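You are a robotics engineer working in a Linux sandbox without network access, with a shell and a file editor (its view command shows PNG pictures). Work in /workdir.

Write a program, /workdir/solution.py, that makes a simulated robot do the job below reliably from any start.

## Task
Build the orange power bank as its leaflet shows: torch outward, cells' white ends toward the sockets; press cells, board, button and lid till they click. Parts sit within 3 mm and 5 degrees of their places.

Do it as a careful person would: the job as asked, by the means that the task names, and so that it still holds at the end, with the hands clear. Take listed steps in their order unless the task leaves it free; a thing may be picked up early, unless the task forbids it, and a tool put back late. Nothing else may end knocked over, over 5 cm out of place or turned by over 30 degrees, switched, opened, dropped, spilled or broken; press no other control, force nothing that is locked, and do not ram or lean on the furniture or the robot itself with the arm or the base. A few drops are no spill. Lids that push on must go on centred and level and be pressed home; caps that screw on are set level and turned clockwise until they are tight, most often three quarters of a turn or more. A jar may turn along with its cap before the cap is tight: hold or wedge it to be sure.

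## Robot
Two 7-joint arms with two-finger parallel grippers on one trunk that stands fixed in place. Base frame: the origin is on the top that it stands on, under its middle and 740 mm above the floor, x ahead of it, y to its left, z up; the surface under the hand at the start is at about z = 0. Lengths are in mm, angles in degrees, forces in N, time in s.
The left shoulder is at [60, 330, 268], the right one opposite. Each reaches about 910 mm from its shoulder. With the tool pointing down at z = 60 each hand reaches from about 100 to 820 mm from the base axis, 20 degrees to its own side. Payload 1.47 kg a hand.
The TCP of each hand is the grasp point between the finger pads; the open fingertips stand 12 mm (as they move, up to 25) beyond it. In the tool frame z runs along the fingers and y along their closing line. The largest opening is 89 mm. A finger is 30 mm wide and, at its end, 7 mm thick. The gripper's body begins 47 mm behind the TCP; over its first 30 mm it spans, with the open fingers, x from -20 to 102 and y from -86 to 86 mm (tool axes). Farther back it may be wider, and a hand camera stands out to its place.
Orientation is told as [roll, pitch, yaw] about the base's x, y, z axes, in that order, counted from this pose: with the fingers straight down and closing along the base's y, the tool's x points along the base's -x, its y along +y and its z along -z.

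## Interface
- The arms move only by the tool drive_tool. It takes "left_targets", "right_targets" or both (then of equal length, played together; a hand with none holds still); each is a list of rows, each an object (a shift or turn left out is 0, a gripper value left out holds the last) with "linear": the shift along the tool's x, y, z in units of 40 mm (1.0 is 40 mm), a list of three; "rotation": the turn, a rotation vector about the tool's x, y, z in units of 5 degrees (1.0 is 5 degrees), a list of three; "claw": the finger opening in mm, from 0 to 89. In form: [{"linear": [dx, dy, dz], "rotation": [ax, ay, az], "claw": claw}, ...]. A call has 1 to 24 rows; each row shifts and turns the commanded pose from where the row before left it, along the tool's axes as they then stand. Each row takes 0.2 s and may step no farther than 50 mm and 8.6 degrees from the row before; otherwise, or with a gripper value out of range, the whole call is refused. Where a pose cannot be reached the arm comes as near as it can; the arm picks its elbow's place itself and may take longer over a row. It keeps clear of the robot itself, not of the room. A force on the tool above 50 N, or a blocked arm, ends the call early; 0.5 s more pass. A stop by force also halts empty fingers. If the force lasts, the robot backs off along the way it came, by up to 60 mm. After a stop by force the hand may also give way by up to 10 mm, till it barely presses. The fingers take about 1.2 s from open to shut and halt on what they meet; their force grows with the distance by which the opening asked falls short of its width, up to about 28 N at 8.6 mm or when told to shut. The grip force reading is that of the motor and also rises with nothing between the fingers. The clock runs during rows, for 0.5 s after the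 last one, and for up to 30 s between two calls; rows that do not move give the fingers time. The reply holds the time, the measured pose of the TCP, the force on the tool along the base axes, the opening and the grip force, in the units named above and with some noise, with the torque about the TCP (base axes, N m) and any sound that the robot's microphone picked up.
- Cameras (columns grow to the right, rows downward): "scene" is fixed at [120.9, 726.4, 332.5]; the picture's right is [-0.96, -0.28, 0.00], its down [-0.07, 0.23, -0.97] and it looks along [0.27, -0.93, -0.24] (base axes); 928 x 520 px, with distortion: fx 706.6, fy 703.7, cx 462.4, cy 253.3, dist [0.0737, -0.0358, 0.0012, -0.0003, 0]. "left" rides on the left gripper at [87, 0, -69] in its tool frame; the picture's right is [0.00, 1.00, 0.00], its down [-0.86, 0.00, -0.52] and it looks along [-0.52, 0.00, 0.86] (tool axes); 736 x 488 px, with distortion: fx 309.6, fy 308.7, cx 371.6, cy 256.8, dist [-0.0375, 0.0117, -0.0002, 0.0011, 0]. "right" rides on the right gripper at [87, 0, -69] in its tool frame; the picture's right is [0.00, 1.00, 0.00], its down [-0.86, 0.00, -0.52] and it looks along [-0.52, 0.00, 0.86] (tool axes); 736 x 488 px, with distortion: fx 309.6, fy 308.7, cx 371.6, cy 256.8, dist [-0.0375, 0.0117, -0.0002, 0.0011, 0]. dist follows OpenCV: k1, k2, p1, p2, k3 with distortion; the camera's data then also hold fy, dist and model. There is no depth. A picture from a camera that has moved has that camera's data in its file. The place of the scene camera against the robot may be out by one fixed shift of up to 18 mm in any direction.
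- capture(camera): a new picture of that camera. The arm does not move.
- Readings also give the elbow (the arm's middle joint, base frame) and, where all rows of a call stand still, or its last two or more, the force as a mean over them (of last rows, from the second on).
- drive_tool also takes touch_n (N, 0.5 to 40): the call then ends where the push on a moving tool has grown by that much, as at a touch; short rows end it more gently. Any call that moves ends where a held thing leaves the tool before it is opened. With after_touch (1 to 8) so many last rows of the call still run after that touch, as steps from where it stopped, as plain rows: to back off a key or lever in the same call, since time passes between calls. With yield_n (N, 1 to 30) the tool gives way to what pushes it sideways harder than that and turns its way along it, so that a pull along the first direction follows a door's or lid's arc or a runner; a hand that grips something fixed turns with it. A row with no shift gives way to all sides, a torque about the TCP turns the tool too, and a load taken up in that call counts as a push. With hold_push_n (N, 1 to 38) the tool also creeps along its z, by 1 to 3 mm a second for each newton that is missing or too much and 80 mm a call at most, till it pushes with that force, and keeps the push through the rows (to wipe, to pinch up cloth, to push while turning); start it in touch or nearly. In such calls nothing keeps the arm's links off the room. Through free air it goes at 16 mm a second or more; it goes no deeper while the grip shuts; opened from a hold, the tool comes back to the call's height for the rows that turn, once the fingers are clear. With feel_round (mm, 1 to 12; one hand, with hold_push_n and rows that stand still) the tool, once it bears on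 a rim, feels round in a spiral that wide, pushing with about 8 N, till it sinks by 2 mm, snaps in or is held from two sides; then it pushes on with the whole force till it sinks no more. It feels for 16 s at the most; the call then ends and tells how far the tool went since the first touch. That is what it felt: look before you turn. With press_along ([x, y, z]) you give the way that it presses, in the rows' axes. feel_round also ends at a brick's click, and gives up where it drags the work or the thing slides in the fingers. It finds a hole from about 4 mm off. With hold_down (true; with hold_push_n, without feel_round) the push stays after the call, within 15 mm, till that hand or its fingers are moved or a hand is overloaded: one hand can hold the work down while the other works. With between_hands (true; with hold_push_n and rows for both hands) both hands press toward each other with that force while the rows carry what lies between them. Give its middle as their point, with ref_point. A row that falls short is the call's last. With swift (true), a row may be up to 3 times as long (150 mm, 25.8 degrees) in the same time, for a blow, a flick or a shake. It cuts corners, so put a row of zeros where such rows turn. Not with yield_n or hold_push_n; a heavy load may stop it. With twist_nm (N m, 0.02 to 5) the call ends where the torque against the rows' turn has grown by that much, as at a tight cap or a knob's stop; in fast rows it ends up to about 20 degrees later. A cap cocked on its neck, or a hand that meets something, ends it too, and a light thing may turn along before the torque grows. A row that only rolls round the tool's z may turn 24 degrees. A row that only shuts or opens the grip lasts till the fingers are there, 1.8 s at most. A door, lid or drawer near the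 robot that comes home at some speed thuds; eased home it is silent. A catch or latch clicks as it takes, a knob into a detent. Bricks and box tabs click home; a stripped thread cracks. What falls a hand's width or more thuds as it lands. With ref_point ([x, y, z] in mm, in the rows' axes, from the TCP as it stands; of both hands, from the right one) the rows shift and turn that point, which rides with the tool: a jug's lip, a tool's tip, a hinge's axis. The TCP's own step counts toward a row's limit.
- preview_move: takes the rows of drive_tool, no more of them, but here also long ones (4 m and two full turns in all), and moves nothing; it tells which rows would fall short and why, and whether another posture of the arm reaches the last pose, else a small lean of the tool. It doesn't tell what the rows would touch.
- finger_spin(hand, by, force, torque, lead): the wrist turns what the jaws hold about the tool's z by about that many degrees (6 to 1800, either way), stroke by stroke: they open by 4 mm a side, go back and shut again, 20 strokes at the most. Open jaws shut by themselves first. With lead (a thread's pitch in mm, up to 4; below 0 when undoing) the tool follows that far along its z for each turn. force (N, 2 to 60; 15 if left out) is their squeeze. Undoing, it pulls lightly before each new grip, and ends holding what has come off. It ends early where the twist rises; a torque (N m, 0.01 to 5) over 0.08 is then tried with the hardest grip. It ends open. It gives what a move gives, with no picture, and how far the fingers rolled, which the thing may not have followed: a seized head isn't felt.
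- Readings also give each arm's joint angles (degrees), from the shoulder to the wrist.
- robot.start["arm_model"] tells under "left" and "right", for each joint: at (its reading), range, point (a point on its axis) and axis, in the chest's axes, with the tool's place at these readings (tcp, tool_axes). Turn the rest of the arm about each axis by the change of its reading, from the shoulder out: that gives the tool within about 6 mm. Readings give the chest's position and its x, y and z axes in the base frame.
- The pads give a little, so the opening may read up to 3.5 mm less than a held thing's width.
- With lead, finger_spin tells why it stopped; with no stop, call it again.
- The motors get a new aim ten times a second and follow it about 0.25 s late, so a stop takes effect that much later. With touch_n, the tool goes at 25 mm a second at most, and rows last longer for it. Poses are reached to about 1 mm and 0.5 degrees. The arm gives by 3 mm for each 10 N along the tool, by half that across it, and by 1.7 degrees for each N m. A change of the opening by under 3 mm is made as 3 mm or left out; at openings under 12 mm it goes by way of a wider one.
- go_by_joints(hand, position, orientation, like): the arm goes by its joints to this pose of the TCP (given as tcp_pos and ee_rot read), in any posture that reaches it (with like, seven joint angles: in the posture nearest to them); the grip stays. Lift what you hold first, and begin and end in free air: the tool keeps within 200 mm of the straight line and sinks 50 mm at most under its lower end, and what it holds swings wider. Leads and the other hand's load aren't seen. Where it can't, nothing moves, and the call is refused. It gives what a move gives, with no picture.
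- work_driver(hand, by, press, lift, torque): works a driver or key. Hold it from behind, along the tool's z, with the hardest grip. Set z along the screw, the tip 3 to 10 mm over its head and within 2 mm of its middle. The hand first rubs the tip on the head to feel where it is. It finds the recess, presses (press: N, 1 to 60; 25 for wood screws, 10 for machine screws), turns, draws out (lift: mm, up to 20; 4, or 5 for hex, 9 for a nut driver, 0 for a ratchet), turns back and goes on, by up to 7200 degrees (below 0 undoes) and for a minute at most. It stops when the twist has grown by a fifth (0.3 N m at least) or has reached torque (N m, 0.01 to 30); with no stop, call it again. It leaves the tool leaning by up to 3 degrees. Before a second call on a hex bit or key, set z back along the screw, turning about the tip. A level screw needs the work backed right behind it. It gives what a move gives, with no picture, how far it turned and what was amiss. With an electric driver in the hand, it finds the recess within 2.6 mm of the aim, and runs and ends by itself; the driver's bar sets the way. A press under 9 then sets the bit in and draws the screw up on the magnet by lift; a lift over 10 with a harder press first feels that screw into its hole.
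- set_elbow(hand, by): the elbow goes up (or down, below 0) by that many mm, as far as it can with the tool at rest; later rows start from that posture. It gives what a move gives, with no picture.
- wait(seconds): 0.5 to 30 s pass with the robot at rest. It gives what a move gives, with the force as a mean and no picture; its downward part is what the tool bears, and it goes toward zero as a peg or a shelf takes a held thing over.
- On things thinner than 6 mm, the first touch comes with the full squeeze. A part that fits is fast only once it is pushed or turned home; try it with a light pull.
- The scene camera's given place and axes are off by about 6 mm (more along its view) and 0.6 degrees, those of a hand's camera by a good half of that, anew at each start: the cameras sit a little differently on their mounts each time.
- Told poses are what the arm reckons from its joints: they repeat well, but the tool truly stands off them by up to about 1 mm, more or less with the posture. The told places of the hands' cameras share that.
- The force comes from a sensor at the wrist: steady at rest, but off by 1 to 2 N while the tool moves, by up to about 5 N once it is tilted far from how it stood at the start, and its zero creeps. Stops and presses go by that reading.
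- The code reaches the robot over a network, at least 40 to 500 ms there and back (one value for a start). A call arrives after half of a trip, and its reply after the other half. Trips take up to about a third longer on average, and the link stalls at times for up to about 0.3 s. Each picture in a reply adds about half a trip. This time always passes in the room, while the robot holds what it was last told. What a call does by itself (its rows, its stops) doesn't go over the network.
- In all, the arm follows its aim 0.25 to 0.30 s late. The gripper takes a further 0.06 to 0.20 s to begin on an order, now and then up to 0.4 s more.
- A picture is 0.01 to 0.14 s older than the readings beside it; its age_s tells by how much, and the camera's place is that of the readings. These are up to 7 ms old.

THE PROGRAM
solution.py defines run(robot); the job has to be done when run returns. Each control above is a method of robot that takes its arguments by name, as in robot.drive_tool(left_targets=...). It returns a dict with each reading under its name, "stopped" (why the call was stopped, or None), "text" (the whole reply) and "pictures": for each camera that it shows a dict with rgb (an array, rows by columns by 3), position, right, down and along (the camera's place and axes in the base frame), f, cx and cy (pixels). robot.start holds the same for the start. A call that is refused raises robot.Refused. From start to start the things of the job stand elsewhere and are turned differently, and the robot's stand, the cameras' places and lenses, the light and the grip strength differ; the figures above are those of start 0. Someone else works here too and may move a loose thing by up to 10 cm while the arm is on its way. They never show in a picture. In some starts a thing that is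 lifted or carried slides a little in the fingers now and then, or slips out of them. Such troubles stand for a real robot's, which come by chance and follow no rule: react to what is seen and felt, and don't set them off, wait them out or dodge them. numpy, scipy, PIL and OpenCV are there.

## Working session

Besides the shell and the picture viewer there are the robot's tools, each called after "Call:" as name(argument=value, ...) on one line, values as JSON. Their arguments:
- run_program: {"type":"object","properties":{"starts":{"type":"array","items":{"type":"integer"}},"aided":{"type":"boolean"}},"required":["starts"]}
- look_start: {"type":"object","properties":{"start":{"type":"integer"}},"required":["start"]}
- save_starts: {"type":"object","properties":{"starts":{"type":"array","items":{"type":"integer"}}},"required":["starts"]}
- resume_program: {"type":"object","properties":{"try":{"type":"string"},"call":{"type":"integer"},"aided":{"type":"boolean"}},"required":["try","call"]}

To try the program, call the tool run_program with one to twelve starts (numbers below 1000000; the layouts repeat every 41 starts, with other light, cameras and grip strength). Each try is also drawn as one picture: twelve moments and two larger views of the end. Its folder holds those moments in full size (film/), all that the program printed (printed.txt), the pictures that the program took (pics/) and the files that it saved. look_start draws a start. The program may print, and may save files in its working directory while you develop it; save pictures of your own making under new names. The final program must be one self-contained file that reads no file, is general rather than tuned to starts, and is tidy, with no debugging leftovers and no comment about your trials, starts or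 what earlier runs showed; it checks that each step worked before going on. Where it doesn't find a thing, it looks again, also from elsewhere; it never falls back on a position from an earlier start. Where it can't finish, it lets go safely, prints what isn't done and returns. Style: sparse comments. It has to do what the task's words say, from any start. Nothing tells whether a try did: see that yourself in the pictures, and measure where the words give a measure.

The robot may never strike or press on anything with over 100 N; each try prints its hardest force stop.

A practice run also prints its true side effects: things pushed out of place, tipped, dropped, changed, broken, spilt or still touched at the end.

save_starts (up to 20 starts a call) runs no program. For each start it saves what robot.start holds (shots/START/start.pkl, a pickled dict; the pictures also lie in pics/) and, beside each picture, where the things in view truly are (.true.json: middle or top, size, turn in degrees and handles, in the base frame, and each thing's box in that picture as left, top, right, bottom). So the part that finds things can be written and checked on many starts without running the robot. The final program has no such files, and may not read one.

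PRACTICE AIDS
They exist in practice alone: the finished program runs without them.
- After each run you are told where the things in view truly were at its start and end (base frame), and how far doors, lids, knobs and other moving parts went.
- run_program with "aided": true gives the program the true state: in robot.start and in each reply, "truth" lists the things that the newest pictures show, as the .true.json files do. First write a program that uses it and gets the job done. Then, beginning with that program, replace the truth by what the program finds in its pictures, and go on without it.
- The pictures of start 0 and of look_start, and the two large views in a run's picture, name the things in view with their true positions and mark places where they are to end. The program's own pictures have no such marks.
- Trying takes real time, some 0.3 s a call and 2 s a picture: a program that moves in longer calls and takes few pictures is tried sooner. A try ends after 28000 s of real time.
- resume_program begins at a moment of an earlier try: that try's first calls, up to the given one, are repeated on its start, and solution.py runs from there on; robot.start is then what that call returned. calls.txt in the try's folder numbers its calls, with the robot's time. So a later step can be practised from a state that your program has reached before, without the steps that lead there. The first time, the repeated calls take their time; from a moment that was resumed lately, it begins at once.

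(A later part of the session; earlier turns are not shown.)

View /tmp/a.png

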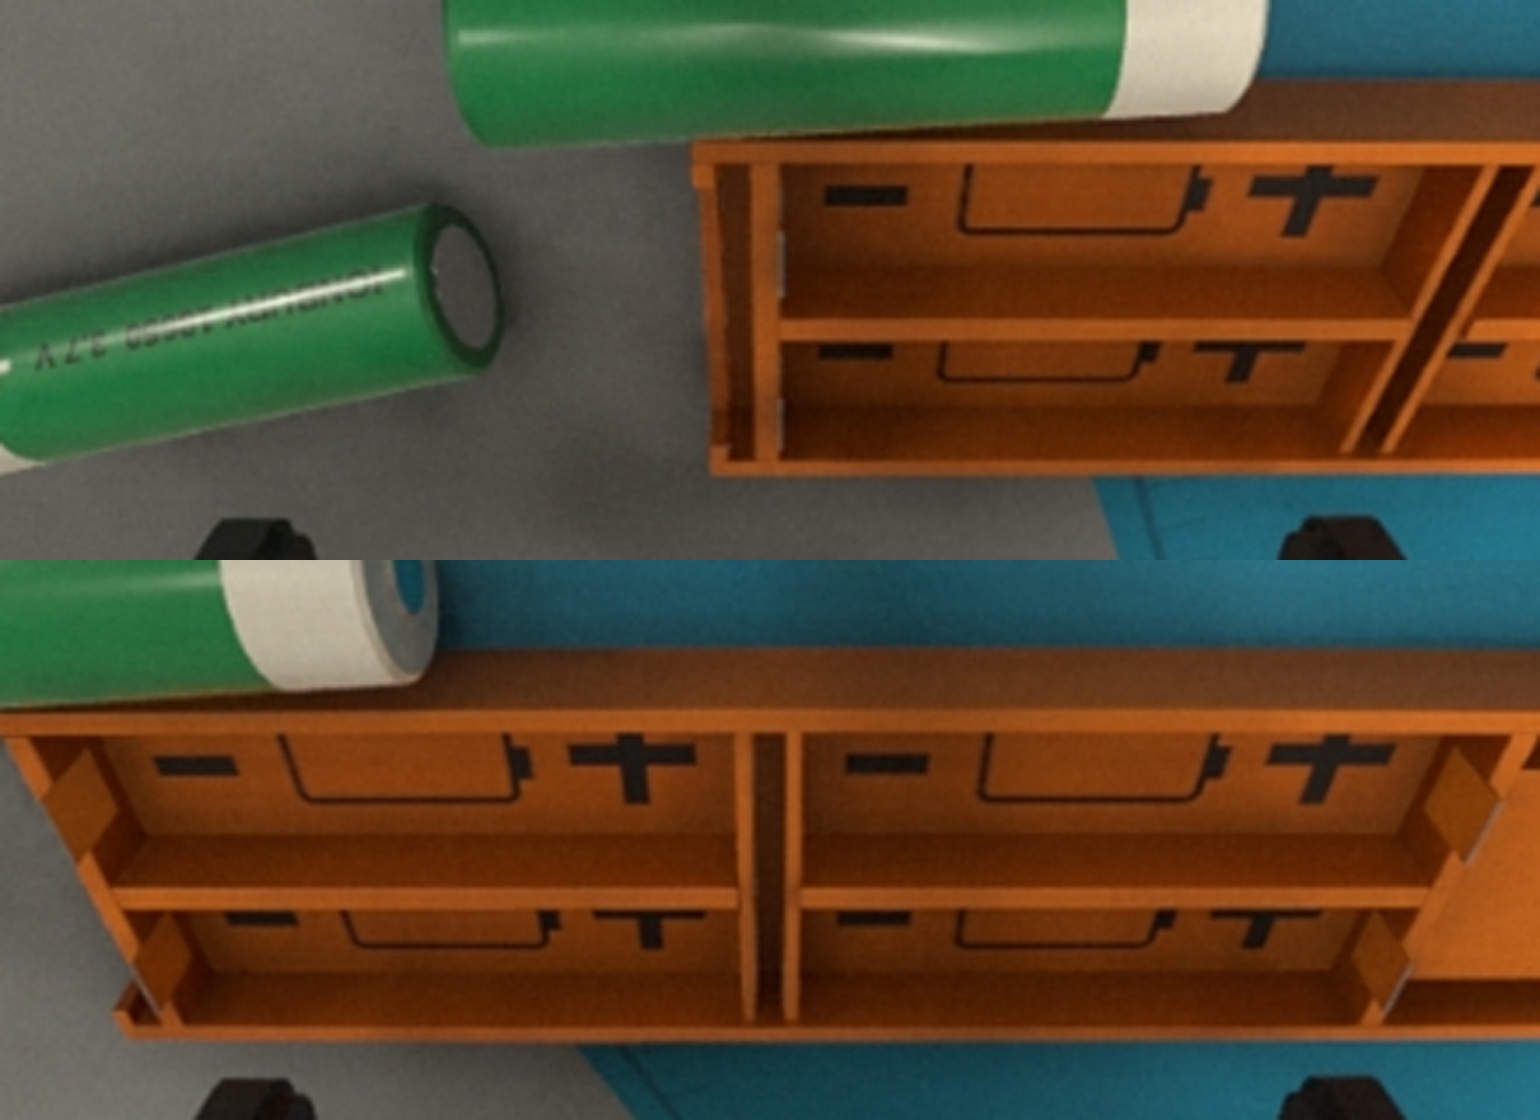

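View /tmp/b.png

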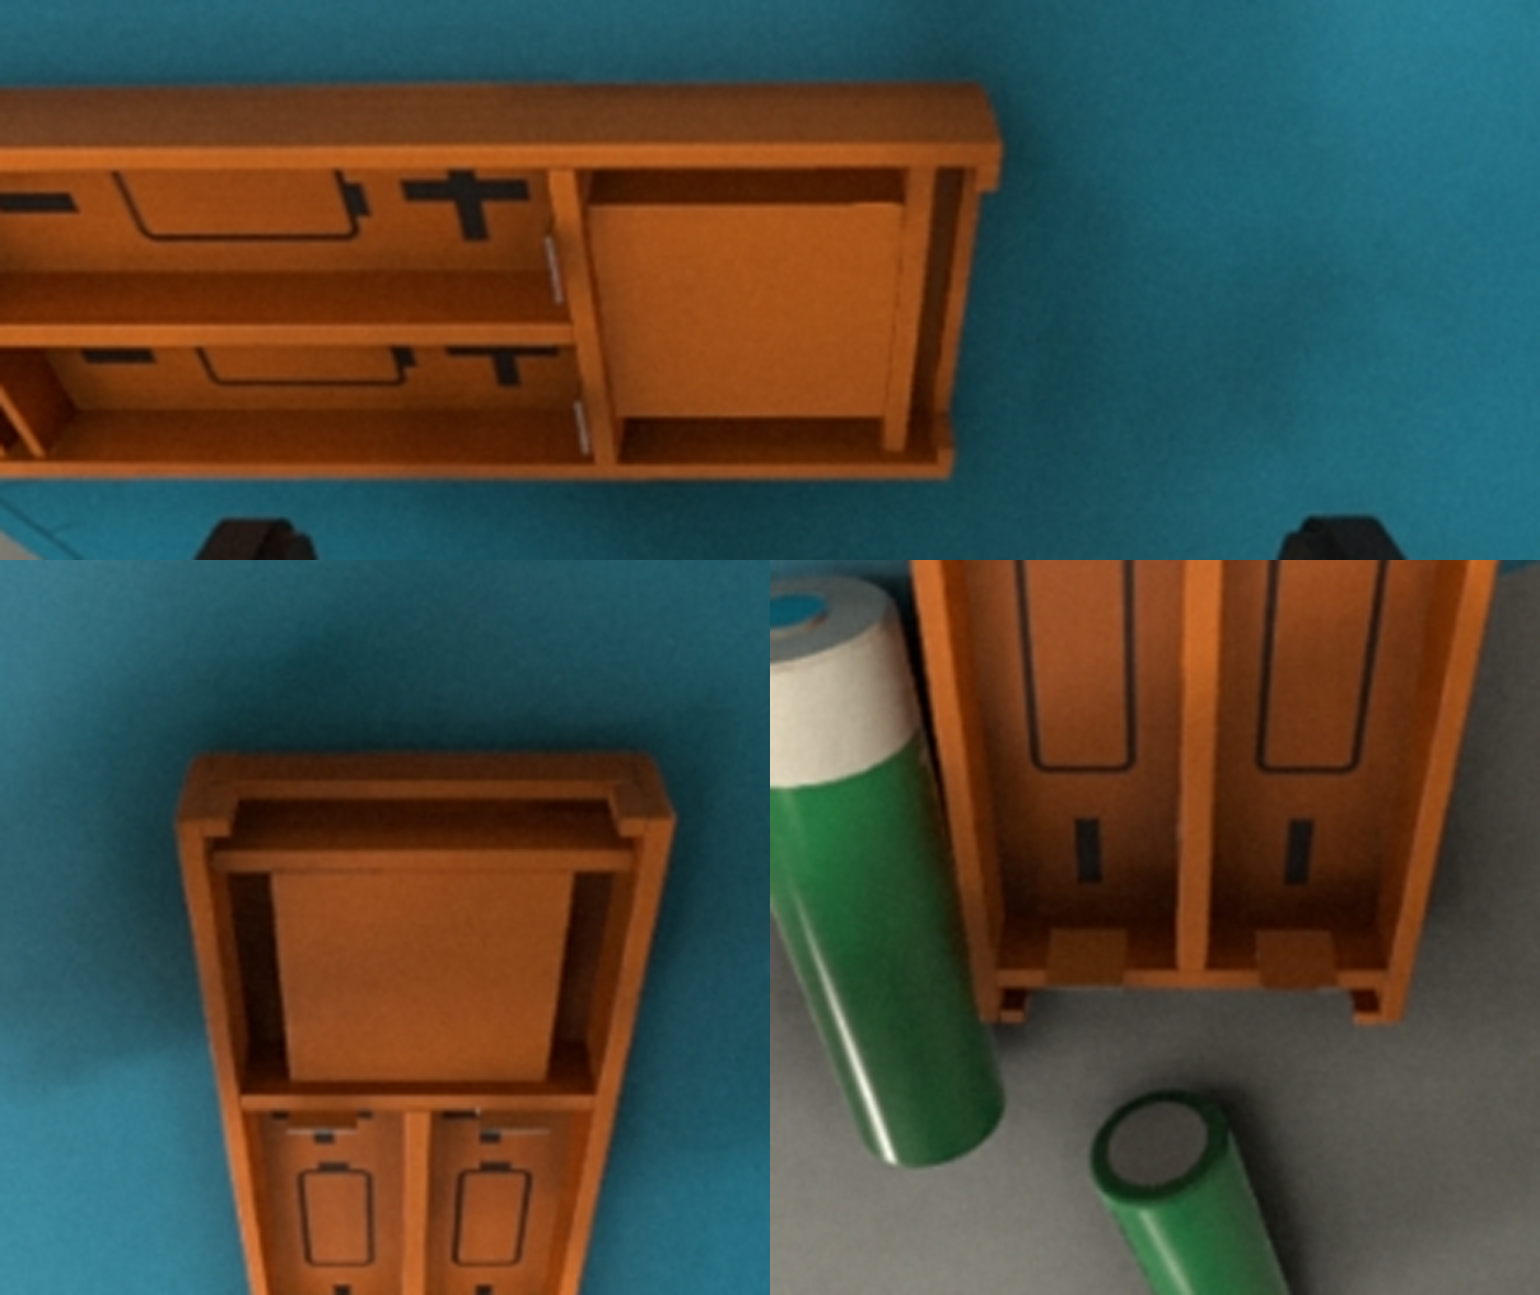

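```bash
mkdir -p /workdir/src; cd /workdir; cat > src/a_kin.py <<'E'
import heapq

import cv2
import numpy as np
from scipy import ndimage
from scipy.spatial.transform import Rotation

HANDS = ("left", "right")
UP = np.array([0.0, 0.0, 1.0])
TOOL_DOWN = np.diag([-1.0, 1.0, -1.0])


class Trouble(Exception):
    """A step did not work out."""


# ---------------------------------------------------------------- geometry

def turn_about(axis, degrees):
    a = np.radians(degrees)
    i, j = (axis + 1) % 3, (axis + 2) % 3
    out = np.zeros(np.shape(a) + (3, 3))
    out[..., axis, axis] = 1
    out[..., i, i] = out[..., j, j] = np.cos(a)
    out[..., j, i] = np.sin(a)
    out[..., i, j] = -np.sin(a)
    return out


def frame(pos=(0, 0, 0), rot=None):
    out = np.eye(4)
    out[:3, 3] = pos
    if rot is not None:
        out[:3, :3] = rot
    return out


def flat(x, y, z=0.0, yaw=0.0):
    return frame((x, y, z), turn_about(2, yaw))


def down(x, y, z, yaw=0.0):
    return frame((x, y, z), turn_about(2, yaw) @ TOOL_DOWN)


def twist(v):
    return frame(v[:3], Rotation.from_rotvec(v[3:], degrees=True).as_matrix())


def untwist(T):
    return np.r_[T[:3, 3], Rotation.from_matrix(T[:3, :3]).as_rotvec(degrees=True)]


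def inv(T):
    return frame(-T[:3, :3].T @ T[:3, 3], T[:3, :3].T)


def apply(T, points):
    return np.asarray(points, float) @ T[:3, :3].T + T[:3, 3]


def raised(T, dz):
    return frame((0, 0, dz)) @ T


def yaw_of(T):
    return np.degrees(np.arctan2(T[1, 0], T[0, 0]))


def tilt_of(T):
    return np.degrees(np.arccos(np.clip(T[2, 2], -1, 1)))


def wrap(degrees, period=360.0):
    return (degrees + period / 2) % period - period / 2


def norm(v):
    return np.linalg.norm(v, axis=-1)


def unit(v):
    return v / (norm(v)[..., None] + 1e-12)


# ---------------------------------------------------------------- arm model

LIMITS = np.array([[-175, 175], [-116, 118], [-175, 175], [-3, 181], [-175, 175], [-95, 178], [-175, 175]], float)
SHOULDER = {"left": np.array([60.0, 330, 268]), "right": np.array([60.0, -330, 268])}
SIGNS = {"left": np.array([-1.0, 1, -1, 1, -1, 1, -1]), "right": np.ones(7)}
UPPER, FORE, WRIST = np.array([52.5, 0, 293]), np.array([-77.5, 0, 342.5]), np.array([-76, 0, 246.8])
FLANGE = np.diag([-1.0, -1.0, 1.0])
JOINT_WEIGHT = np.array([1.0, 1.0, 0.7, 0.7, 0.5, 0.5, 0.25])
PARKED = {"left": np.array([-25.0, -15, 0, 115, 0, 80, -100]), "right": np.array([90.0, 0, 80, 100, 0, 80, 0])}

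# Capsules (link, end, end, radius) of the right arm; the left one is its mirror image.
CAPSULES = [
    (0, (0, 0, -240), (0, 0, -90), 48), (1, (0, 0, -60), (0, 0, -5), 46), (1, (0, -5, 0), (0, 80, 0), 47),
    (2, (0, 82, 0), (0, 82, 110), 46), (2, (0, 60, 112), (0, 0, 112), 47), (2, (0, 0, 140), (0, 0, 170), 44),
    (3, (0, 0, 190), (30, 15, 260), 42), (3, (52, 15, 293), (52, -85, 293), 45),
    (4, (0, -85, 0), (-77, -85, 70), 43), (4, (-77, -60, 70), (-77, 0, 70), 42), (4, (-77, 0, 100), (-77, 0, 170), 40),
    (5, (0, 0, -150), (0, -55, -80), 36), (5, (0, -62, -50), (0, -62, 0), 36),
    (6, (0, -40, 0), (0, 0, 0), 38), (6, (-25, 0, 5), (-76, 0, -5), 41), (6, (-76, 0, 20), (-76, 0, 90), 40),
    (7, (0, -22, -125), (0, -22, -85), 35), (7, (0, 22, -125), (0, 22, -85), 35),
    (7, (87, 0, -72), (87, 0, -72), 21), (7, (40, 0, -112), (70, 0, -88), 10), (7, (-42, 0, -115), (-42, 0, -115), 24)]


def _balls():
    rows = []
    for link, a, b, radius in CAPSULES:
        count = 1 + int(np.ceil(norm(np.subtract(b, a)) / 32))
        rows += [(link, *p, radius) for p in np.linspace(a, b, count)]
    return np.array(rows)


BALLS = _balls()


def forward(hand, q):
    """Each link's rotation and origin; the last are the tool's."""
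    a = np.asarray(q, float) * SIGNS[hand]
    rots = [np.broadcast_to(np.eye(3), a.shape[:-1] + (3, 3))]
    for i in range(7):
        rots.append(rots[-1] @ turn_about(1 if i % 2 else 2, a[..., i]))
    rots[7] = rots[7] @ FLANGE
    shoulder = np.broadcast_to(SHOULDER[hand], a.shape[:-1] + (3,))
    elbow = shoulder + rots[3] @ UPPER
    wrist = elbow + rots[4] @ FORE
    return rots, [shoulder] * 4 + [elbow, wrist, wrist, wrist + rots[6] @ WRIST]


def tool_at(hand, q):
    rots, origins = forward(hand, q)
    return frame(origins[7], rots[7])


def postures(hand, T, step=2.0):
    """All joint sets that give the tool pose T, sampled along the last joint."""
    a7 = np.arange(-172, 172.1, step)
    R6 = T[:3, :3] @ FLANGE @ turn_about(2, -a7)
    reach = T[:3, 3] - R6 @ WRIST - SHOULDER[hand]
    c = (norm(reach) ** 2 - UPPER @ UPPER - FORE @ FORE) / (2 * norm(UPPER) * norm(FORE))
    ok = np.abs(c) < 1
    a7, R6, n = a7[ok], R6[ok], unit(reach[ok])
    a4 = np.degrees(np.arccos(c[ok]) + np.arctan2(UPPER[0], UPPER[2]) - np.arctan2(FORE[0], FORE[2]))
    bend = turn_about(1, a4)
    v = unit(UPPER + bend @ FORE)
    y = np.broadcast_to([0, 1.0, 0], v.shape)
    w = np.cross(v, y)
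    k = (R6[:, :, 1] * n).sum(1)
    e1 = R6[:, :, 1] - k[:, None] * n
    cos = -(bend[:, :, 2] * v).sum(1) * k / ((bend[:, :, 2] * w).sum(1) * (norm(e1) + 1e-9))
    e1 = unit(e1)
    found = []
    for side in (1, -1):
        swivel = cos[:, None] * e1 + side * np.sqrt(np.clip(1 - cos ** 2, 0, 1))[:, None] * np.cross(n, e1)
        R3 = np.stack([n, np.cross(swivel, n), swivel], 2) @ np.stack([v, y, w], 1)
        M = np.swapaxes(R3 @ bend, 1, 2) @ R6
        a5, a6 = np.degrees([np.arctan2(-M[:, 0, 1], M[:, 1, 1]), np.arctan2(-M[:, 2, 0], M[:, 2, 2])])
        for s in (1, -1):
            a1, a2, a3 = np.degrees([np.arctan2(s * R3[:, 1, 2], s * R3[:, 0, 2]), s * np.arccos(np.clip(R3[:, 2, 2], -1, 1)),
                                     np.arctan2(s * R3[:, 2, 1], -s * R3[:, 2, 0])])
            found.append(np.stack([a1, a2, a3, a4, a5, a6, a7], 1)[np.abs(cos) < 1] * SIGNS[hand])
    Q = np.vstack(found)
    return Q[((Q > LIMITS[:, 0] + 2) & (Q < LIMITS[:, 1] - 2)).all(1)]


def follow(hand, Q, T):
    """Joint sets after the least joint motion from Q to the tool pose T, and whether each got there."""
    Q = np.array(Q, float, ndmin=2)
    for _ in range(12):
        rots, origins = forward(hand, Q)
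        miss = np.c_[T[:3, 3] - origins[7],
                     200 * Rotation.from_matrix(T[:3, :3] @ np.swapaxes(rots[7], 1, 2)).as_rotvec()]
        if norm(miss).max() < 0.05:
            break
        axes = np.stack([rots[i + 1][:, :, 1 if i % 2 else 2] * SIGNS[hand][i] for i in range(7)], 1)
        levers = origins[7][:, None] - np.stack(origins[1:], 1)
        J = np.concatenate([np.cross(axes, levers), 200 * axes], 2)
        stride = miss * np.minimum(1, 50 / (norm(miss) + 1e-9))[:, None]
        Q += np.degrees(J @ np.linalg.solve(np.swapaxes(J, 1, 2) @ J + 25 * np.eye(6), stride[..., None]))[..., 0]
    return Q, (norm(miss) < 1) & ((Q > LIMITS[:, 0] + 1.5) & (Q < LIMITS[:, 1] - 1.5)).all(1)


def body(hand, Q, extra=()):
    """Centres of the arm's balls, their radii and links; extra balls (x, y, z, r) ride on the tool."""
    rots, origins = forward(hand, np.array(Q, float, ndmin=2))
    balls = BALLS * [1, 1, 1 if hand == "right" else -1, 1, 1]
    if len(extra):
        balls = np.vstack([balls, np.c_[np.full(len(extra), 7), extra]])
    links = balls[:, 0].astype(int)
    centres = np.concatenate([origins[i][:, None] + balls[links == i, 1:4] @ np.swapaxes(rots[i], 1, 2)
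                              for i in range(8)], 1)
    return centres, balls[:, 4], links


def finger_balls(opening):
    half = opening / 2
    return [(0, s * y, z, r) for s in (-1, 1) for y, z, r in ((half + 22, -55, 20), (half + 10, -25, 16), (half, 0, 15))]


def gaps(a, ra, b, rb):
    square = (a ** 2).sum(-1)[..., :, None] + (b ** 2).sum(-1)[..., None, :] - 2 * a @ np.swapaxes(b, -1, -2)
    return np.sqrt(np.maximum(square, 0)) - ra[:, None] - rb


class Room:
    """The bench as the arms have to mind it, placed by the far right corner of the work mat."""

    MAST = np.array([(0, 0, z, 30) for z in range(90, 900, 35)] + [(5, 0, 30, 48), (45, 0, 70, 28), (0, 0, 900, 100)], float)

    def __init__(self, corner):
        self.front, self.mat_right = corner
        self.wall = self.mat_right - 75
        self.left = self.mat_right + 690

    def clearance(self, hand, Q, other_q, extra=()):
        P, radii, links = body(hand, Q, extra)
        x, y, z = P[..., 0], P[..., 1], P[..., 2]
        leaflet = np.maximum(0.812 * (self.front + 6 - x) + 0.583 * z, z - 272)
        neighbours = np.maximum(self.left - y, z - 70)
        room = np.minimum.reduce([y - self.wall, leaflet, self.front + 225 - x, neighbours]) - radii
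        arm = (links > 1) & (np.arange(len(links)) < len(BALLS))
        worst = np.minimum(room[:, links > 0].min(1), (z - radii)[:, arm].min(1) - 15)
        other = HANDS[hand == "left"]
        fixed, fixed_radii = self.MAST[:, :3], self.MAST[:, 3]
        if other_q is not None:
            O, other_radii, _ = body(other, other_q, finger_balls(89))
            fixed, fixed_radii = np.vstack([fixed, O[0]]), np.r_[fixed_radii, other_radii]
        moving = links > 1
        worst = np.minimum(worst, gaps(P[:, moving], radii[moving], fixed, fixed_radii).min((1, 2)) - 8)
        near, far = links < 3, links > 4
        worst = np.minimum(worst, gaps(P[:, far], radii[far], P[:, near], radii[near]).min((1, 2)) - 5)
        near, far = (links == 3) | (links == 4), links == 7
        return np.minimum(worst, gaps(P[:, far], radii[far], P[:, near], radii[near]).min((1, 2)))


def strain(Q):
    """How awkward postures are: near limits, near singular, wrist turned over or elbow low."""
    edge = np.minimum(Q - LIMITS[:, 0], LIMITS[:, 1] - Q)
    return (2 * np.clip(14 - edge, 0, None).sum(-1) + 2 * np.clip(30 - np.abs(Q[..., 5]), 0, None)
            + 2 * np.clip(45 - Q[..., 3], 0, None) + 0.25 * np.abs(Q[..., 4]) + 0.05 * np.abs(Q[..., 2])
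            + 0.5 * np.clip(np.abs(Q[..., 1]) - 60, 0, None))


def choose_posture(room, hand, poses, other_q, extra=(), near=None, step=2.0):
    """Best (cost, joint sets) for a chain of poses, the later ones reached by straight rows."""
    Q = postures(hand, poses[0], step)
    if not len(Q):
        return np.inf, None
    chain, cost, alive = [], np.zeros(len(Q)), np.ones(len(Q), bool)
    if near is not None:
        cost += 0.12 * norm((Q - near) * JOINT_WEIGHT)
    for T in poses:
        if chain:
            Q, alive = follow(hand, Q, T)
        gap = room.clearance(hand, Q, other_q, extra)
        cost = cost + (strain(Q) + 0.06 * np.clip(45 - gap, 0, None) ** 2) / len(poses)
        alive &= gap > 5
        if not alive.any():
            return np.inf, None
        chain, cost, Q = [c[alive] for c in chain + [Q]], cost[alive], Q[alive]
    best = np.argmin(cost)
    return cost[best], [c[best] for c in chain]


def find_way(room, hand, start, goal, other_q, extra, floor, rng, barred=()):
    """Joint sets from start to goal, with clear joint-straight stretches between them."""
    ends = np.array([start, goal])
    end_gap = room.clearance(hand, ends, other_q, extra)
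    end_z = forward(hand, ends)[1][7][:, 2]
    floor = min(floor, end_z.min() - 6)

    def price(i, j):
        a, b = nodes[i], nodes[j]
        if any(norm(a - p) < 3 and norm(b - q) < 3 for p, q in barred):
            return np.inf
        Q = np.linspace(a, b, 3 + int(norm((b - a) * JOINT_WEIGHT) / 2))
        rots, origins = forward(hand, Q)
        if origins[7][:, 2].min() < floor:
            return np.inf
        away = norm((Q[:, None] - ends) * JOINT_WEIGHT)
        need = np.minimum(16, (end_gap - 2 + 0.25 * away).min(1))
        if (room.clearance(hand, Q, other_q, extra) < need).any():
            return np.inf
        return length[i, j] + 150 * max(0, rots[7][:, 2, 2].max() + 0.9)

    nodes = list(ends)
    for spread in (0, 25, 45, 70, 100):
        if spread:
            for q in ends:
                for dz in (0.5 * spread, 2 * spread, 4 * spread):
                    lifted, ok = follow(hand, q, raised(tool_at(hand, q), dz))
                    nodes += list(lifted[ok])
            mix = rng.uniform(0, 1, (1500, 7)) * 0.4 + rng.uniform(-0.1, 0.7, (1500, 1))
            Q = np.clip(start + mix * (goal - start) + rng.normal(0, spread * 0.5, (1500, 7)), LIMITS[:, 0] + 4, LIMITS[:, 1] - 4)
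            rots, origins = forward(hand, Q)
            ok = (origins[7][:, 2] > floor + 30) & (origins[7][:, 2] < 750) & (origins[7][:, 0] > -420)
            Q = Q[ok][np.argsort(rots[7][ok, 2, 2] + rng.uniform(0, spread / 100, ok.sum()))][:300]
            nodes += list(Q[room.clearance(hand, Q, other_q, extra) > 25][:70])
        N = np.array(nodes)
        length = norm((N[:, None] - N) * JOINT_WEIGHT) + 12
        done, heap, checks = {}, [(0.0, 0.0, 0, None, True)], 0
        while heap and 1 not in done and checks < 1500:
            _, cost, i, parent, checked = heapq.heappop(heap)
            if i in done:
                continue
            if not checked:
                checks += 1
                cost += price(parent, i) - length[parent, i]
                if np.isfinite(cost):
                    heapq.heappush(heap, (cost + 1.5 * length[i, 1] * (i != 1), cost, i, parent, True))
                continue
            done[i] = parent
            for j in range(len(N)):
                if j not in done:
                    total = cost + length[i, j]
                    heapq.heappush(heap, (total + 1.5 * length[j, 1] * (j != 1), total, j, i, False))
        if 1 in done:
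            way, i = [], 1
            while i is not None:
                way.append(N[i])
                i = done[i]
            return way[::-1]
    return None


def in_stretches(hand, a, b):
    """Splits a joint-straight move until the tool keeps near a straight line in each piece."""
    path = forward(hand, np.linspace(a, b, 13))[1][7]
    stray = norm(path - np.linspace(path[0], path[-1], 13)).max()
    if stray < 120 and path[:, 2].min() > min(path[0, 2], path[-1, 2]) - 25:
        return [b]
    return in_stretches(hand, a, (a + b) / 2) + in_stretches(hand, (a + b) / 2, b)

E
cat > dev/truth.py <<'E'
import json,pickle
def truth(s):
    th={}
    for c in ['scene','left','right']:
        for t in json.load(open(f'/workdir/shots/{s}/pics/000_{c}.true.json'))['things']: th[(t['name'],tuple(t['centre']))]=t
    return list(th.values())
def startof(s): return pickle.load(open(f'/workdir/shots/{s}/start.pkl','rb'))
CORNER={s:(505,-420) for s in range(20)}
CORNER.update({1:(505,-470),3:(455,-670),5:(505,-720),8:(505,-520),9:(455,-420),16:(505,-620),17:(505,-620)})
E
cat > /tmp/t.py <<'E'
exec(open('src/a_kin.py').read());exec(open('dev/truth.py').read())
import time
np.set_printoptions(precision=0,suppress=True,linewidth=200)
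rng=np.random.default_rng(0)
for s in range(20):
    room=Room(CORNER[s]); d=startof(s); out=[]
    q={h:np.array(d[h+'_joint angles']) for h in HANDS}
    t0=time.time(); w=find_way(room,'right',q['right'],PARKED['right'],PARKED['left'],finger_balls(89),100,rng)
    print(s,'start gaps',[round(float(room.clearance(h,q[h],q[HANDS[h=='left']],finger_balls(89))[0])) for h in HANDS],'park',[round(float(room.clearance(h,PARKED[h],PARKED[HANDS[h=='left']],finger_balls(89))[0])) for h in HANDS],w and len(w),round(time.time()-t0,1))
    for t in truth(s):
        n=t['name']
        if 'rest' in n or n in('leaflet','purple back cover'): continue
        x,y,z=t['centre']; y0=t['yaw']+(90 if 'plate' in n else 0); op=20 if 'plate' in n or 'button' in n else 32 if 'cell' in n else 60
        res=[]
        for h in HANDS:
            for f in ((0,180) if 'button' not in n else (0,45,90,135,180,225,270,315)):
                c,ch=choose_posture(room,h,[down(x,y,z+70,y0+f),down(x,y,z+15,y0+f)],PARKED[HANDS[h=='left']],finger_balls(op),step=3)
                res.append((c,h,f,ch))
        c,h,f,ch=min(res,key=lambda r:r[0])
        if c>25: print('   ',n,t['centre'],np.array([r[0] for r in res]),h,ch and ch[1],ch and room.clearance(h,np.array(ch),PARKED[HANDS[h=='left']],finger_balls(op)))
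E
time python3 /tmp/t.py
```

```text
0 start gaps [92, 10] park [92, 113] None 12.0
    blue contact plate [200.0, -310.0, 15.0] [inf 36. inf 73.] left [76. 50.  3. 77. -3. 54. 85.] [22. 20.]
    grey foam pad [476.0, -305.0, 15.0] [inf inf 50. 50.] right [ 20.  13. -16. 140.   7.  28. -92.] [39.  7.]
    green battery cell [124.0, -39.0, 9.0] [33. inf 37. inf] left [ 77.   7.   3. 149.  -1.  24.  74.] [27. 21.]
1 start gaps [92, 45] park [92, 149] None 14.5
    blue contact plate [221.0, -375.0, 15.0] [ inf  inf 119.  38.] right [  66.   48. -103.  170. -110.  -51.   87.] [50. 47.]
    black socket plate [216.0, -413.0, 15.0] [inf inf 75. 68.] right [  69.    6. -104.  159. -164.  -24.  140.] [26. 37.]
    grey foam pad [480.0, -357.0, 15.0] [inf inf inf inf] left None None
    green battery cell [475.0, -51.0, 9.0] [26. 26. 26. 26.] left [ 42.  34.   1. 106.  -1.  40. 148.] [48. 16.]
    yellow push button [450.0, -472.0, 7.0] [inf inf inf inf inf inf inf inf inf 64. 51. 93. 56. 58. inf inf] right [ 31.  20. -48. 139.  31.  30. -89.] [18. 18.]
2 start gaps [92, 42] park [92, 113] None 13.8
3 start gaps [92, 35] park [92, 149] None 14.4
    orange bank shell [236.0, -368.0, 6.0] [25. 25. 34. 34.] left [ 76.  72.   1.  37.  -1.  71. -62.] [42. 42.]
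    grey foam pad [426.0, -555.0, 15.0] [inf inf 47. 47.] right [-36.  14.   4. 137.  -2.  29.  60.] [39.  7.]
    green battery cell [81.0, -501.0, 9.0] [inf inf 35. 41.] right [ 14. -32. -77. 167. 120. -37. -72.] [62. 51.]
    green battery cell [434.0, -458.0, 9.0] [inf inf 50. 50.] right [ 20.  13. -37. 144.  17.  27.  62.] [40.  8.]
4 start gaps [92, 12] park [92, 113] None 12.2
    grey foam pad [470.0, -184.0, 15.0] [34. 34. 36. 36.] left [ 52.  50.  -1.  76.   1.  54. 145.] [44. 11.]
    yellow push button [130.0, -222.0, 7.0] [ inf  inf  45.  44.  65.  68.  45.  44.  inf  inf  87.  91. 106. 105.  87.  87.] left [  82.   33.    0.  108.   -0.   39. -107.] [18. 18.]
5 start gaps [92, 84] park [92, 149] None 16.0
    orange bank shell [280.0, -376.0, 6.0] [inf inf 29. 29.] right [  31.  -27.  -61.  175.  -52.   30. -127.] [64. 56.]
    green battery cell [162.0, -245.0, 9.0] [ inf  31. 135.  69.] left [ 78.  37.   2. 100.  -2.  43.  85.] [23. 22.]
6 start gaps [92, 100] park [92, 113] None 15.3
    black socket plate [231.0, -379.0, 15.0] [inf inf 97. 94.] right [  78.    8. -102.  159. -160.  -24.  155.] [17. 20.]
    grey foam pad [483.0, -208.0, 15.0] [inf inf inf inf] left None None
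7 start gaps [92, 27] park [92, 113] None 13.3
8 start gaps [92, 27] park [92, 149] None 14.1
    orange bank shell [285.0, 93.0, 6.0] [75. 75. 65. 65.] right [ 62.  22.   0. 127.  -0.  31.  62.] [21.  5.]
    white torch plate [183.0, -359.0, 15.0] [ inf  82.  inf 117.] left [78. 62.  3. 55. -3. 63. 85.] [10.  7.]
    blue contact plate [186.0, -397.0, 15.0] [ inf  inf 116.  53.] right [  72.   24. -120.  170. -135.  -30.   85.] [35. 32.]
    black socket plate [188.0, -435.0, 15.0] [inf inf 42. 42.] right [  53.   21. -109.  165. -136.  -30.   78.] [42. 40.]
9 start gaps [92, 18] park [92, 113] None 13.6
    blue contact plate [170.0, -291.0, 15.0] [inf inf inf inf] left None None
    black socket plate [165.0, -329.0, 15.0] [inf inf inf inf] left None None
    grey foam pad [428.0, -299.0, 15.0] [inf inf inf inf] left None None
10 start gaps [92, 33] park [92, 113] None 14.7
    white torch plate [169.0, -250.0, 15.0] [inf 54. inf 91.] left [ 80.  37.  -1.  98.   1.  44. 106.] [16. 14.]
    blue contact plate [186.0, -284.0, 15.0] [inf 59. inf 96.] left [ 77.  44.   1.  87.  -1.  49. 106.] [15. 13.]
    grey foam pad [473.0, -306.0, 15.0] [inf inf 44. 44.] right [ 21.  12. -17. 141.   8.  28. -89.] [41.  9.]
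    green battery cell [476.0, -74.0, 9.0] [28. 28. 27. 27.] right [ 30.  23.   1. 124.  -1.  33. -76.] [47. 15.]
11 start gaps [92, 9] park [92, 113] None 14.4
    black socket plate [205.0, -320.0, 15.0] [inf 25. inf 62.] left [78. 52. -1. 72.  1. 56. 79.] [26. 23.]
    yellow push button [64.0, -243.0, 7.0] [inf inf inf inf inf inf inf inf inf inf inf inf inf inf inf inf] left None None
12 start gaps [92, 69] park [92, 113] None 14.1
    grey foam pad [283.0, -380.0, 15.0] [ inf  inf  27. 101.] right [ -18.  -21.    8.  177.    7.   23. -121.] [42. 42.]
    green battery cell [61.0, 100.0, 9.0] [86. inf 69. inf] right [ 34.  26.  53. 135. -38.  35.  61.] [13. 14.]
    green battery cell [476.0, -101.0, 9.0] [27. 27. 27. 27.] right [ 32.  21.  -3. 128.   2.  31.  94.] [48. 15.]
13 start gaps [92, 21] park [92, 113] None 14.0
    grey foam pad [475.0, -296.0, 15.0] [inf inf 47. 47.] right [ 13.  12.  -8. 140.   4.  28. -90.] [39.  7.]
    green battery cell [99.0, 48.0, 9.0] [inf inf inf inf] left None None
14 start gaps [92, 46] park [92, 113] None 13.4
    grey foam pad [472.0, -320.0, 15.0] [inf inf 42. 42.] right [  7.  11.  -6. 141.   2.  28.  91.] [38. 10.]
    green battery cell [121.0, 38.0, 9.0] [37. inf 35. inf] right [ 87.   7.  -6. 149.   2.  24.  45.] [25. 22.]
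15 start gaps [92, 8] park [92, 113] None 13.7
    yellow push button [149.0, -258.0, 7.0] [ inf  inf  86.  inf  90.  inf 101.  inf  inf  inf 131.  inf 134.  inf 131.  inf] left [82. 39. -1. 97.  1. 44. -8.] [7. 7.]
16 start gaps [92, 0] park [92, 149] None 15.1
    white torch plate [147.0, -425.0, 15.0] [inf inf 88. 68.] right [  33.  -30.  -58.  174.  130.  -33. -154.] [26. 26.]
    blue contact plate [145.0, -463.0, 15.0] [inf inf 37. 40.] right [ 29. -25. -68. 168. 132. -31.   9.] [53. 52.]
    black socket plate [143.0, -501.0, 15.0] [inf inf 32. 33.] right [ 38. -54. -83. 166. 107. -57.  24.] [59. 48.]
    grey foam pad [474.0, -519.0, 15.0] [inf inf 42. 42.] right [-18.  18.  -7. 132.   4.  31.  67.] [40.  8.]
    green battery cell [186.0, -354.0, 9.0] [ 79.  35. 113.  72.] left [ 78.  61.   4.  58.  -4.  62. 112.] [22. 20.]
    red power board [237.0, -424.0, 17.0] [inf inf 33. 33.] right [  49.   55.  -96.  164. -107.  -58.  -31.] [89. 67.]
    orange bank lid [353.0, -626.0, 7.0] [inf inf inf inf] left None None
17 start gaps [92, 0] park [92, 149] None 14.9
    white torch plate [177.0, -440.0, 15.0] [inf inf 67. 37.] right [  45.  -26.  -70.  168.  130.  -33. -144.] [51. 49.]
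    blue contact plate [169.0, -477.0, 15.0] [inf inf 33. 33.] right [ 47. -51. -81. 168. 108. -54.  45.] [51. 43.]
    black socket plate [160.0, -514.0, 15.0] [inf inf 32. 32.] right [ 43. -55. -86. 162. 106. -58.  35.] [44. 42.]
    grey foam pad [494.0, -538.0, 15.0] [inf inf inf inf] left None None
    yellow push button [488.0, -433.0, 7.0] [inf inf inf inf inf inf inf inf 42. 40. inf inf 42. 40. 38. 34.] right [-11.  17.  -2. 135.   1.  28. 133.] [44. 12.]
18 start gaps [92, 5] park [92, 113] None 14.3
    grey foam pad [320.0, -406.0, 15.0] [inf inf 31. inf] right [ -35.  -12.   22.  169.   12.   22. -143.] [28. 28.]
    yellow push button [489.0, -164.0, 7.0] [42. 33. 31. 42. 42. inf inf 42. 42. 33. 42. 42. 42. inf inf 42.] left [  48.   50.    2.   77.   -2.   53. -110.] [45. 13.]
19 start gaps [92, 62] park [92, 113] None 15.5
    grey foam pad [475.0, -326.0, 15.0] [inf inf 48. 48.] right [ 31.  14. -29. 140.  14.  28.  76.] [40.  7.]
    orange bank lid [472.0, -130.0, 7.0] [50. 50. 50. 50.] right [ 25.  19.   0. 131.  -0.  30. 122.] [37.  5.]
real	4m57.810s
user	4m55.543s
sys	0m2.040s
```

```bash
cd /workdir; sed -i 's/"right": np.array(\[90.0, 0, 80, 100, 0, 80, 0\])/"right": np.array([90.0, 0, -45, 35, 0, 90, 0])/' src/a_kin.py
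cat > src/b_arms.py <<'E'

# ---------------------------------------------------------------- moving

class Arms:
    """Moves one hand at a time and keeps the newest readings."""

    def __init__(self, robot, room):
        self.robot, self.room = robot, room
        self.state = robot.start
        self.rng = np.random.default_rng(0)
        self.load = {hand: [] for hand in HANDS}

    def pose(self, hand):
        rot = Rotation.from_euler("xyz", self.state[hand + "_ee_rot"], degrees=True).as_matrix()
        return frame(self.state[hand + "_tcp_pos"], rot @ TOOL_DOWN)

    def joints(self, hand):
        return np.array(self.state[hand + "_joint angles"], float)

    def width(self, hand):
        return self.state[hand + "_width"]

    def force(self, hand):
        return np.array(self.state[hand + "_ft_force"], float)

    def bulk(self, hand):
        return finger_balls(self.width(hand)) + self.load[hand]

    def drive(self, hand, rows, **options):
        for i in range(0, len(rows), 24):
            self.state = self.robot.drive_tool(**{hand + "_targets": rows[i:i + 24]}, **options)
            if self.state["stopped"]:
                break
        return self.state["stopped"]

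    def rows(self, start, goal, stride):
        shift = goal[:3, 3] - start[:3, 3]
        turn = untwist(inv(start) @ goal)[3:]
        count = max(1, int(np.ceil(max(norm(shift) / stride, norm(turn) / 6))))
        axes = [start[:3, :3] @ twist(np.r_[0, 0, 0, turn * i / count])[:3, :3] for i in range(count)]
        return [{"linear": (shift @ R / count / 40).tolist(), "rotation": (turn / count / 5).tolist()} for R in axes]

    def line(self, hand, goal, stride=20.0, **options):
        """A straight move; returns why it was stopped, if it was."""
        return self.drive(hand, self.rows(self.pose(hand), goal, stride), **options)

    def settle(self, hand, goal, within=0.2, tries=4):
        for _ in range(tries):
            miss = untwist(inv(self.pose(hand)) @ goal)
            if norm(miss[:3]) < within and norm(miss[3:]) < 1.5 * within:
                break
            if self.drive(hand, self.rows(self.pose(hand), goal, 10) + [{}]):
                raise Trouble("the hand met something")

    def claw(self, hand, opening):
        self.drive(hand, [{"claw": float(opening)}, {}, {}])

    def travel(self, hand, goal, floor=70.0):
        """Goes to a set of joint angles through free air."""
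        barred = []
        for _ in range(6):
            here = self.joints(hand)
            if np.abs(here - goal).max() < 1.5:
                return
            way = find_way(self.room, hand, here, goal, self.joints(HANDS[hand == "left"]), self.bulk(hand),
                           floor, self.rng, barred)
            if way is None:
                break
            for a, b in zip(way, way[1:]):
                if not all(self.by_joints(hand, q) for q in in_stretches(hand, a, b)):
                    barred.append((a, b))
                    break
            else:
                return
        raise Trouble("no clear way for the %s arm" % hand)

    def by_joints(self, hand, q):
        T = tool_at(hand, q)
        angles = Rotation.from_matrix(T[:3, :3] @ TOOL_DOWN).as_euler("xyz", degrees=True)
        try:
            self.state = self.robot.go_by_joints(hand=hand, position=T[:3, 3].tolist(), orientation=angles.tolist(), like=q.tolist())
        except self.robot.Refused:
            return False
        return not self.state["stopped"] and np.abs(self.joints(hand) - q).max() < 12

E
cat > dev/dbg.py <<'E'
import pickle, time
np.set_printoptions(precision=2,suppress=True,linewidth=200)
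class Spy:
    def __init__(s,r,verbose=False): s.r=r; s.start=r.start; s.Refused=r.Refused; s.v=verbose; s.n=0; s.out=open('log.txt','w')
    def __getattr__(s,n):
        f=getattr(s.r,n)
        def g(**k):
            try: o=f(**k)
            except s.Refused as e:
                print('REFUSED',n,e); s.out.write(f'REFUSED {n} {k} {e}\n'); raise
            s.n+=1
            h=k.get('hand') or ('left' if 'left_targets' in k else 'right' if 'right_targets' in k else None)
            extra=[l for l in o['text'].split('\n') if not l.startswith(('left_','right_','clock','chest','left joints','right joints','hardest','stops so','taken'))]
            line=f"#{s.n} {n} {h} {({a:b for a,b in k.items() if 'targets' not in a and a not in ('hand','position','orientation','like')})}"
            if h and 'clock' in o: line+=f" t={o['clock']} p={o[h+'_tcp_pos']} r={o[h+'_ee_rot']} F={o[h+'_ft_force']} M={o[h+'_moment']} w={o[h+'_width']} g={o[h+'_grasp_force']} q={o[h+'_joint angles']}"
            if 'like' in k: line+=f" dq={np.abs(np.array(k['like'])-o[h+'_joint angles']).max():.1f}"
            line+=f' {extra}' if extra else ''
            s.out.write(line+'\n'); s.out.flush()
            if s.v or any('blocked' in e or 'leant' in e for e in extra): print(line)
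            return o
        return g
def snap(A,c,name):
    p=dict(A.robot.capture(camera=c)['pictures'][c]); p['state']={k:v for k,v in A.state.items() if k not in('pictures','text','arm_model')}
    pickle.dump(p,open(name+'.pkl','wb')); return p
def goto(A,h,T):
    c,ch=choose_posture(A.room,h,[T],A.joints(HANDS[h=='left']),A.bulk(h),A.joints(h))
    if ch is None: print('no posture'); return False
    A.travel(h,ch[0]); return True
def view(A,h,t,yaw,pitch,dist,name):
    R=turn_about(2,yaw)@turn_about(1,pitch)@TOOL_DOWN
    T=frame(np.array(t)-R@(np.array([87,0,-69.])+unit(np.array([-.52,0,.86]))*dist),R)
    c,ch=choose_posture(A.room,h,[raised(T,60),T],A.joints(HANDS[h=='left']),A.bulk(h),A.joints(h))
    if ch is None: print(name,'no posture'); return
    A.travel(h,ch[0]); A.line(h,T); A.settle(h,T); snap(A,h,name); A.line(h,raised(T,60))
E
cat > dev/e4.py <<'E'
def run(robot):
    A=Arms(Spy(robot),Room((505,-720)))
    # gripper seen by the other hand
    goto(A,'right',down(380,-200,250,90))
    def camto(h,c,t):
        c=np.array(c,float); a=unit(np.array(t)-c)
        r=unit(np.cross([0,0,1],a)); d=np.cross(a,r)
        C=np.array([[0,1,0],[-.857,0,-.515],[-.515,0,.857]]).T
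        R=Rotation.from_matrix(np.stack([r,d,a],1)@C.T).as_matrix()
        goto(A,h,frame(c-R@[87,0,-69],R))
    camto('left',[380,70,300],[380,-200,290])
    for w in (89,55,25,0):
        A.claw('right',w); snap(A,'left',f'g_front{w}'); snap(A,'right',f'own{w}')
    goto(A,'right',down(380,-200,250,180)); snap(A,'left','g_side0')
    A.claw('right',89); snap(A,'left','g_side89')
    camto('left',[300,60,200],[0,0,60]); snap(A,'left','mast1')
    camto('left',[200,-100,400],[0,0,60]); snap(A,'left','mast2')
    A.travel('left',PARKED['left'])
    h='right'
    for nm,t,yaw0 in (('board',[335,-545,17],-86),):
        for k in range(4): view(A,h,t,yaw0+90*k,-10,120,f'{nm}_{k}')
        view(A,h,t,yaw0+180,25,135,nm+'_top')
    view(A,h,[246,-536,15],-90,-20,125,'plates_a')
    view(A,h,[246,-612,15],90,-20,125,'plates_b')
    view(A,h,[246,-574,15],90,-10,120,'plates_c')
    view(A,h,[246,-574,15],-90,-10,120,'plates_c2')
    view(A,h,[246,-574,15],180,0,130,'plates_d')
    view(A,h,[246,-574,15],0,0,130,'plates_e')
    view(A,h,[258,-658,7],0,-10,120,'button')
    view(A,h,[348,-683,14],-87,-10,125,'pads_a')
    view(A,h,[348,-683,14],3,-10,135,'pads_b')
    view(A,h,[348,-683,14],-87,20,150,'pads_c')
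    view(A,h,[440,-470,7],-9,10,170,'lid_top')
    view(A,h,[427,-550,7],81,-25,135,'lid_a')
    view(A,h,[453,-390,7],-99,-25,135,'lid_b')
    A.travel('right',PARKED['right'])
    snap(A,'scene','park')
E
cat src/a_kin.py src/b_arms.py dev/dbg.py dev/e4.py > solution.py
```

```text
(no output)
```

Call:
run_program(starts=[5], aided=true)

```text
start 5: the program ran to its end; ended at 268 s after 162 calls; force stops 0; side effects: none; picture: runs/007_start5/film.png
truly, at the start (base frame, mm): orange bank shell middle [280.0, -376.0, 6.0], turned 149.0 degrees; white torch plate middle [246.0, -536.0, 15.0], turned -90.0 degrees; blue contact plate middle [246.0, -574.0, 15.0], turned -90.0 degrees; black socket plate middle [246.0, -612.0, 15.0], turned -90.0 degrees; grey foam pad middle [317.0, -684.0, 15.0], turned -87.0 degrees; grey foam pad middle [379.0, -682.0, 15.0], turned -87.0 degrees; green battery cell middle [141.0, -572.0, 9.0], turned -28.0 degrees; green battery cell middle [162.0, -245.0, 9.0], turned 4.0 degrees; green battery cell middle [456.0, -259.0, 9.0], turned 26.0 degrees; green battery cell middle [290.0, -152.0, 9.0], turned -151.0 degrees; red power board middle [335.0, -545.0, 17.0], turned -86.0 degrees; yellow push button middle [258.0, -658.0, 7.0], turned -84.0 degrees; orange bank lid middle [440.0, -470.0, 7.0], turned 81.0 degrees; grey plate rest middle [246.0, -574.0, 5.0], turned -90.0 degrees; purple back cover middle [325.0, 150.0, 35.0], turned -90.0 degrees; power board rest middle [335.0, -545.0, 7.0], turned -86.0 degrees
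truly, at the end (base frame, mm): orange bank shell middle [280.0, -376.0, 6.0], turned 149.0 degrees; white torch plate middle [246.0, -536.0, 15.0], turned -90.0 degrees; blue contact plate middle [246.0, -574.0, 15.0], turned -90.0 degrees; black socket plate middle [246.0, -612.0, 15.0], turned -90.0 degrees; grey foam pad middle [317.0, -684.0, 15.0], turned -87.0 degrees; grey foam pad middle [379.0, -682.0, 15.0], turned -87.0 degrees; green battery cell middle [162.0, -245.0, 9.0], turned 4.0 degrees; green battery cell middle [456.0, -259.0, 9.0], turned 26.0 degrees; green battery cell middle [290.0, -152.0, 9.0], turned -151.0 degrees; red power board middle [335.0, -545.0, 17.0], turned -86.0 degrees; orange bank lid middle [440.0, -470.0, 7.0], turned 81.0 degrees; red scrap tray middle [380.0, 305.0, 10.0], turned -90.0 degrees; port board rest middle [265.0, 285.0, 7.0], turned -90.0 degrees
no posture
pads_c no posture
```

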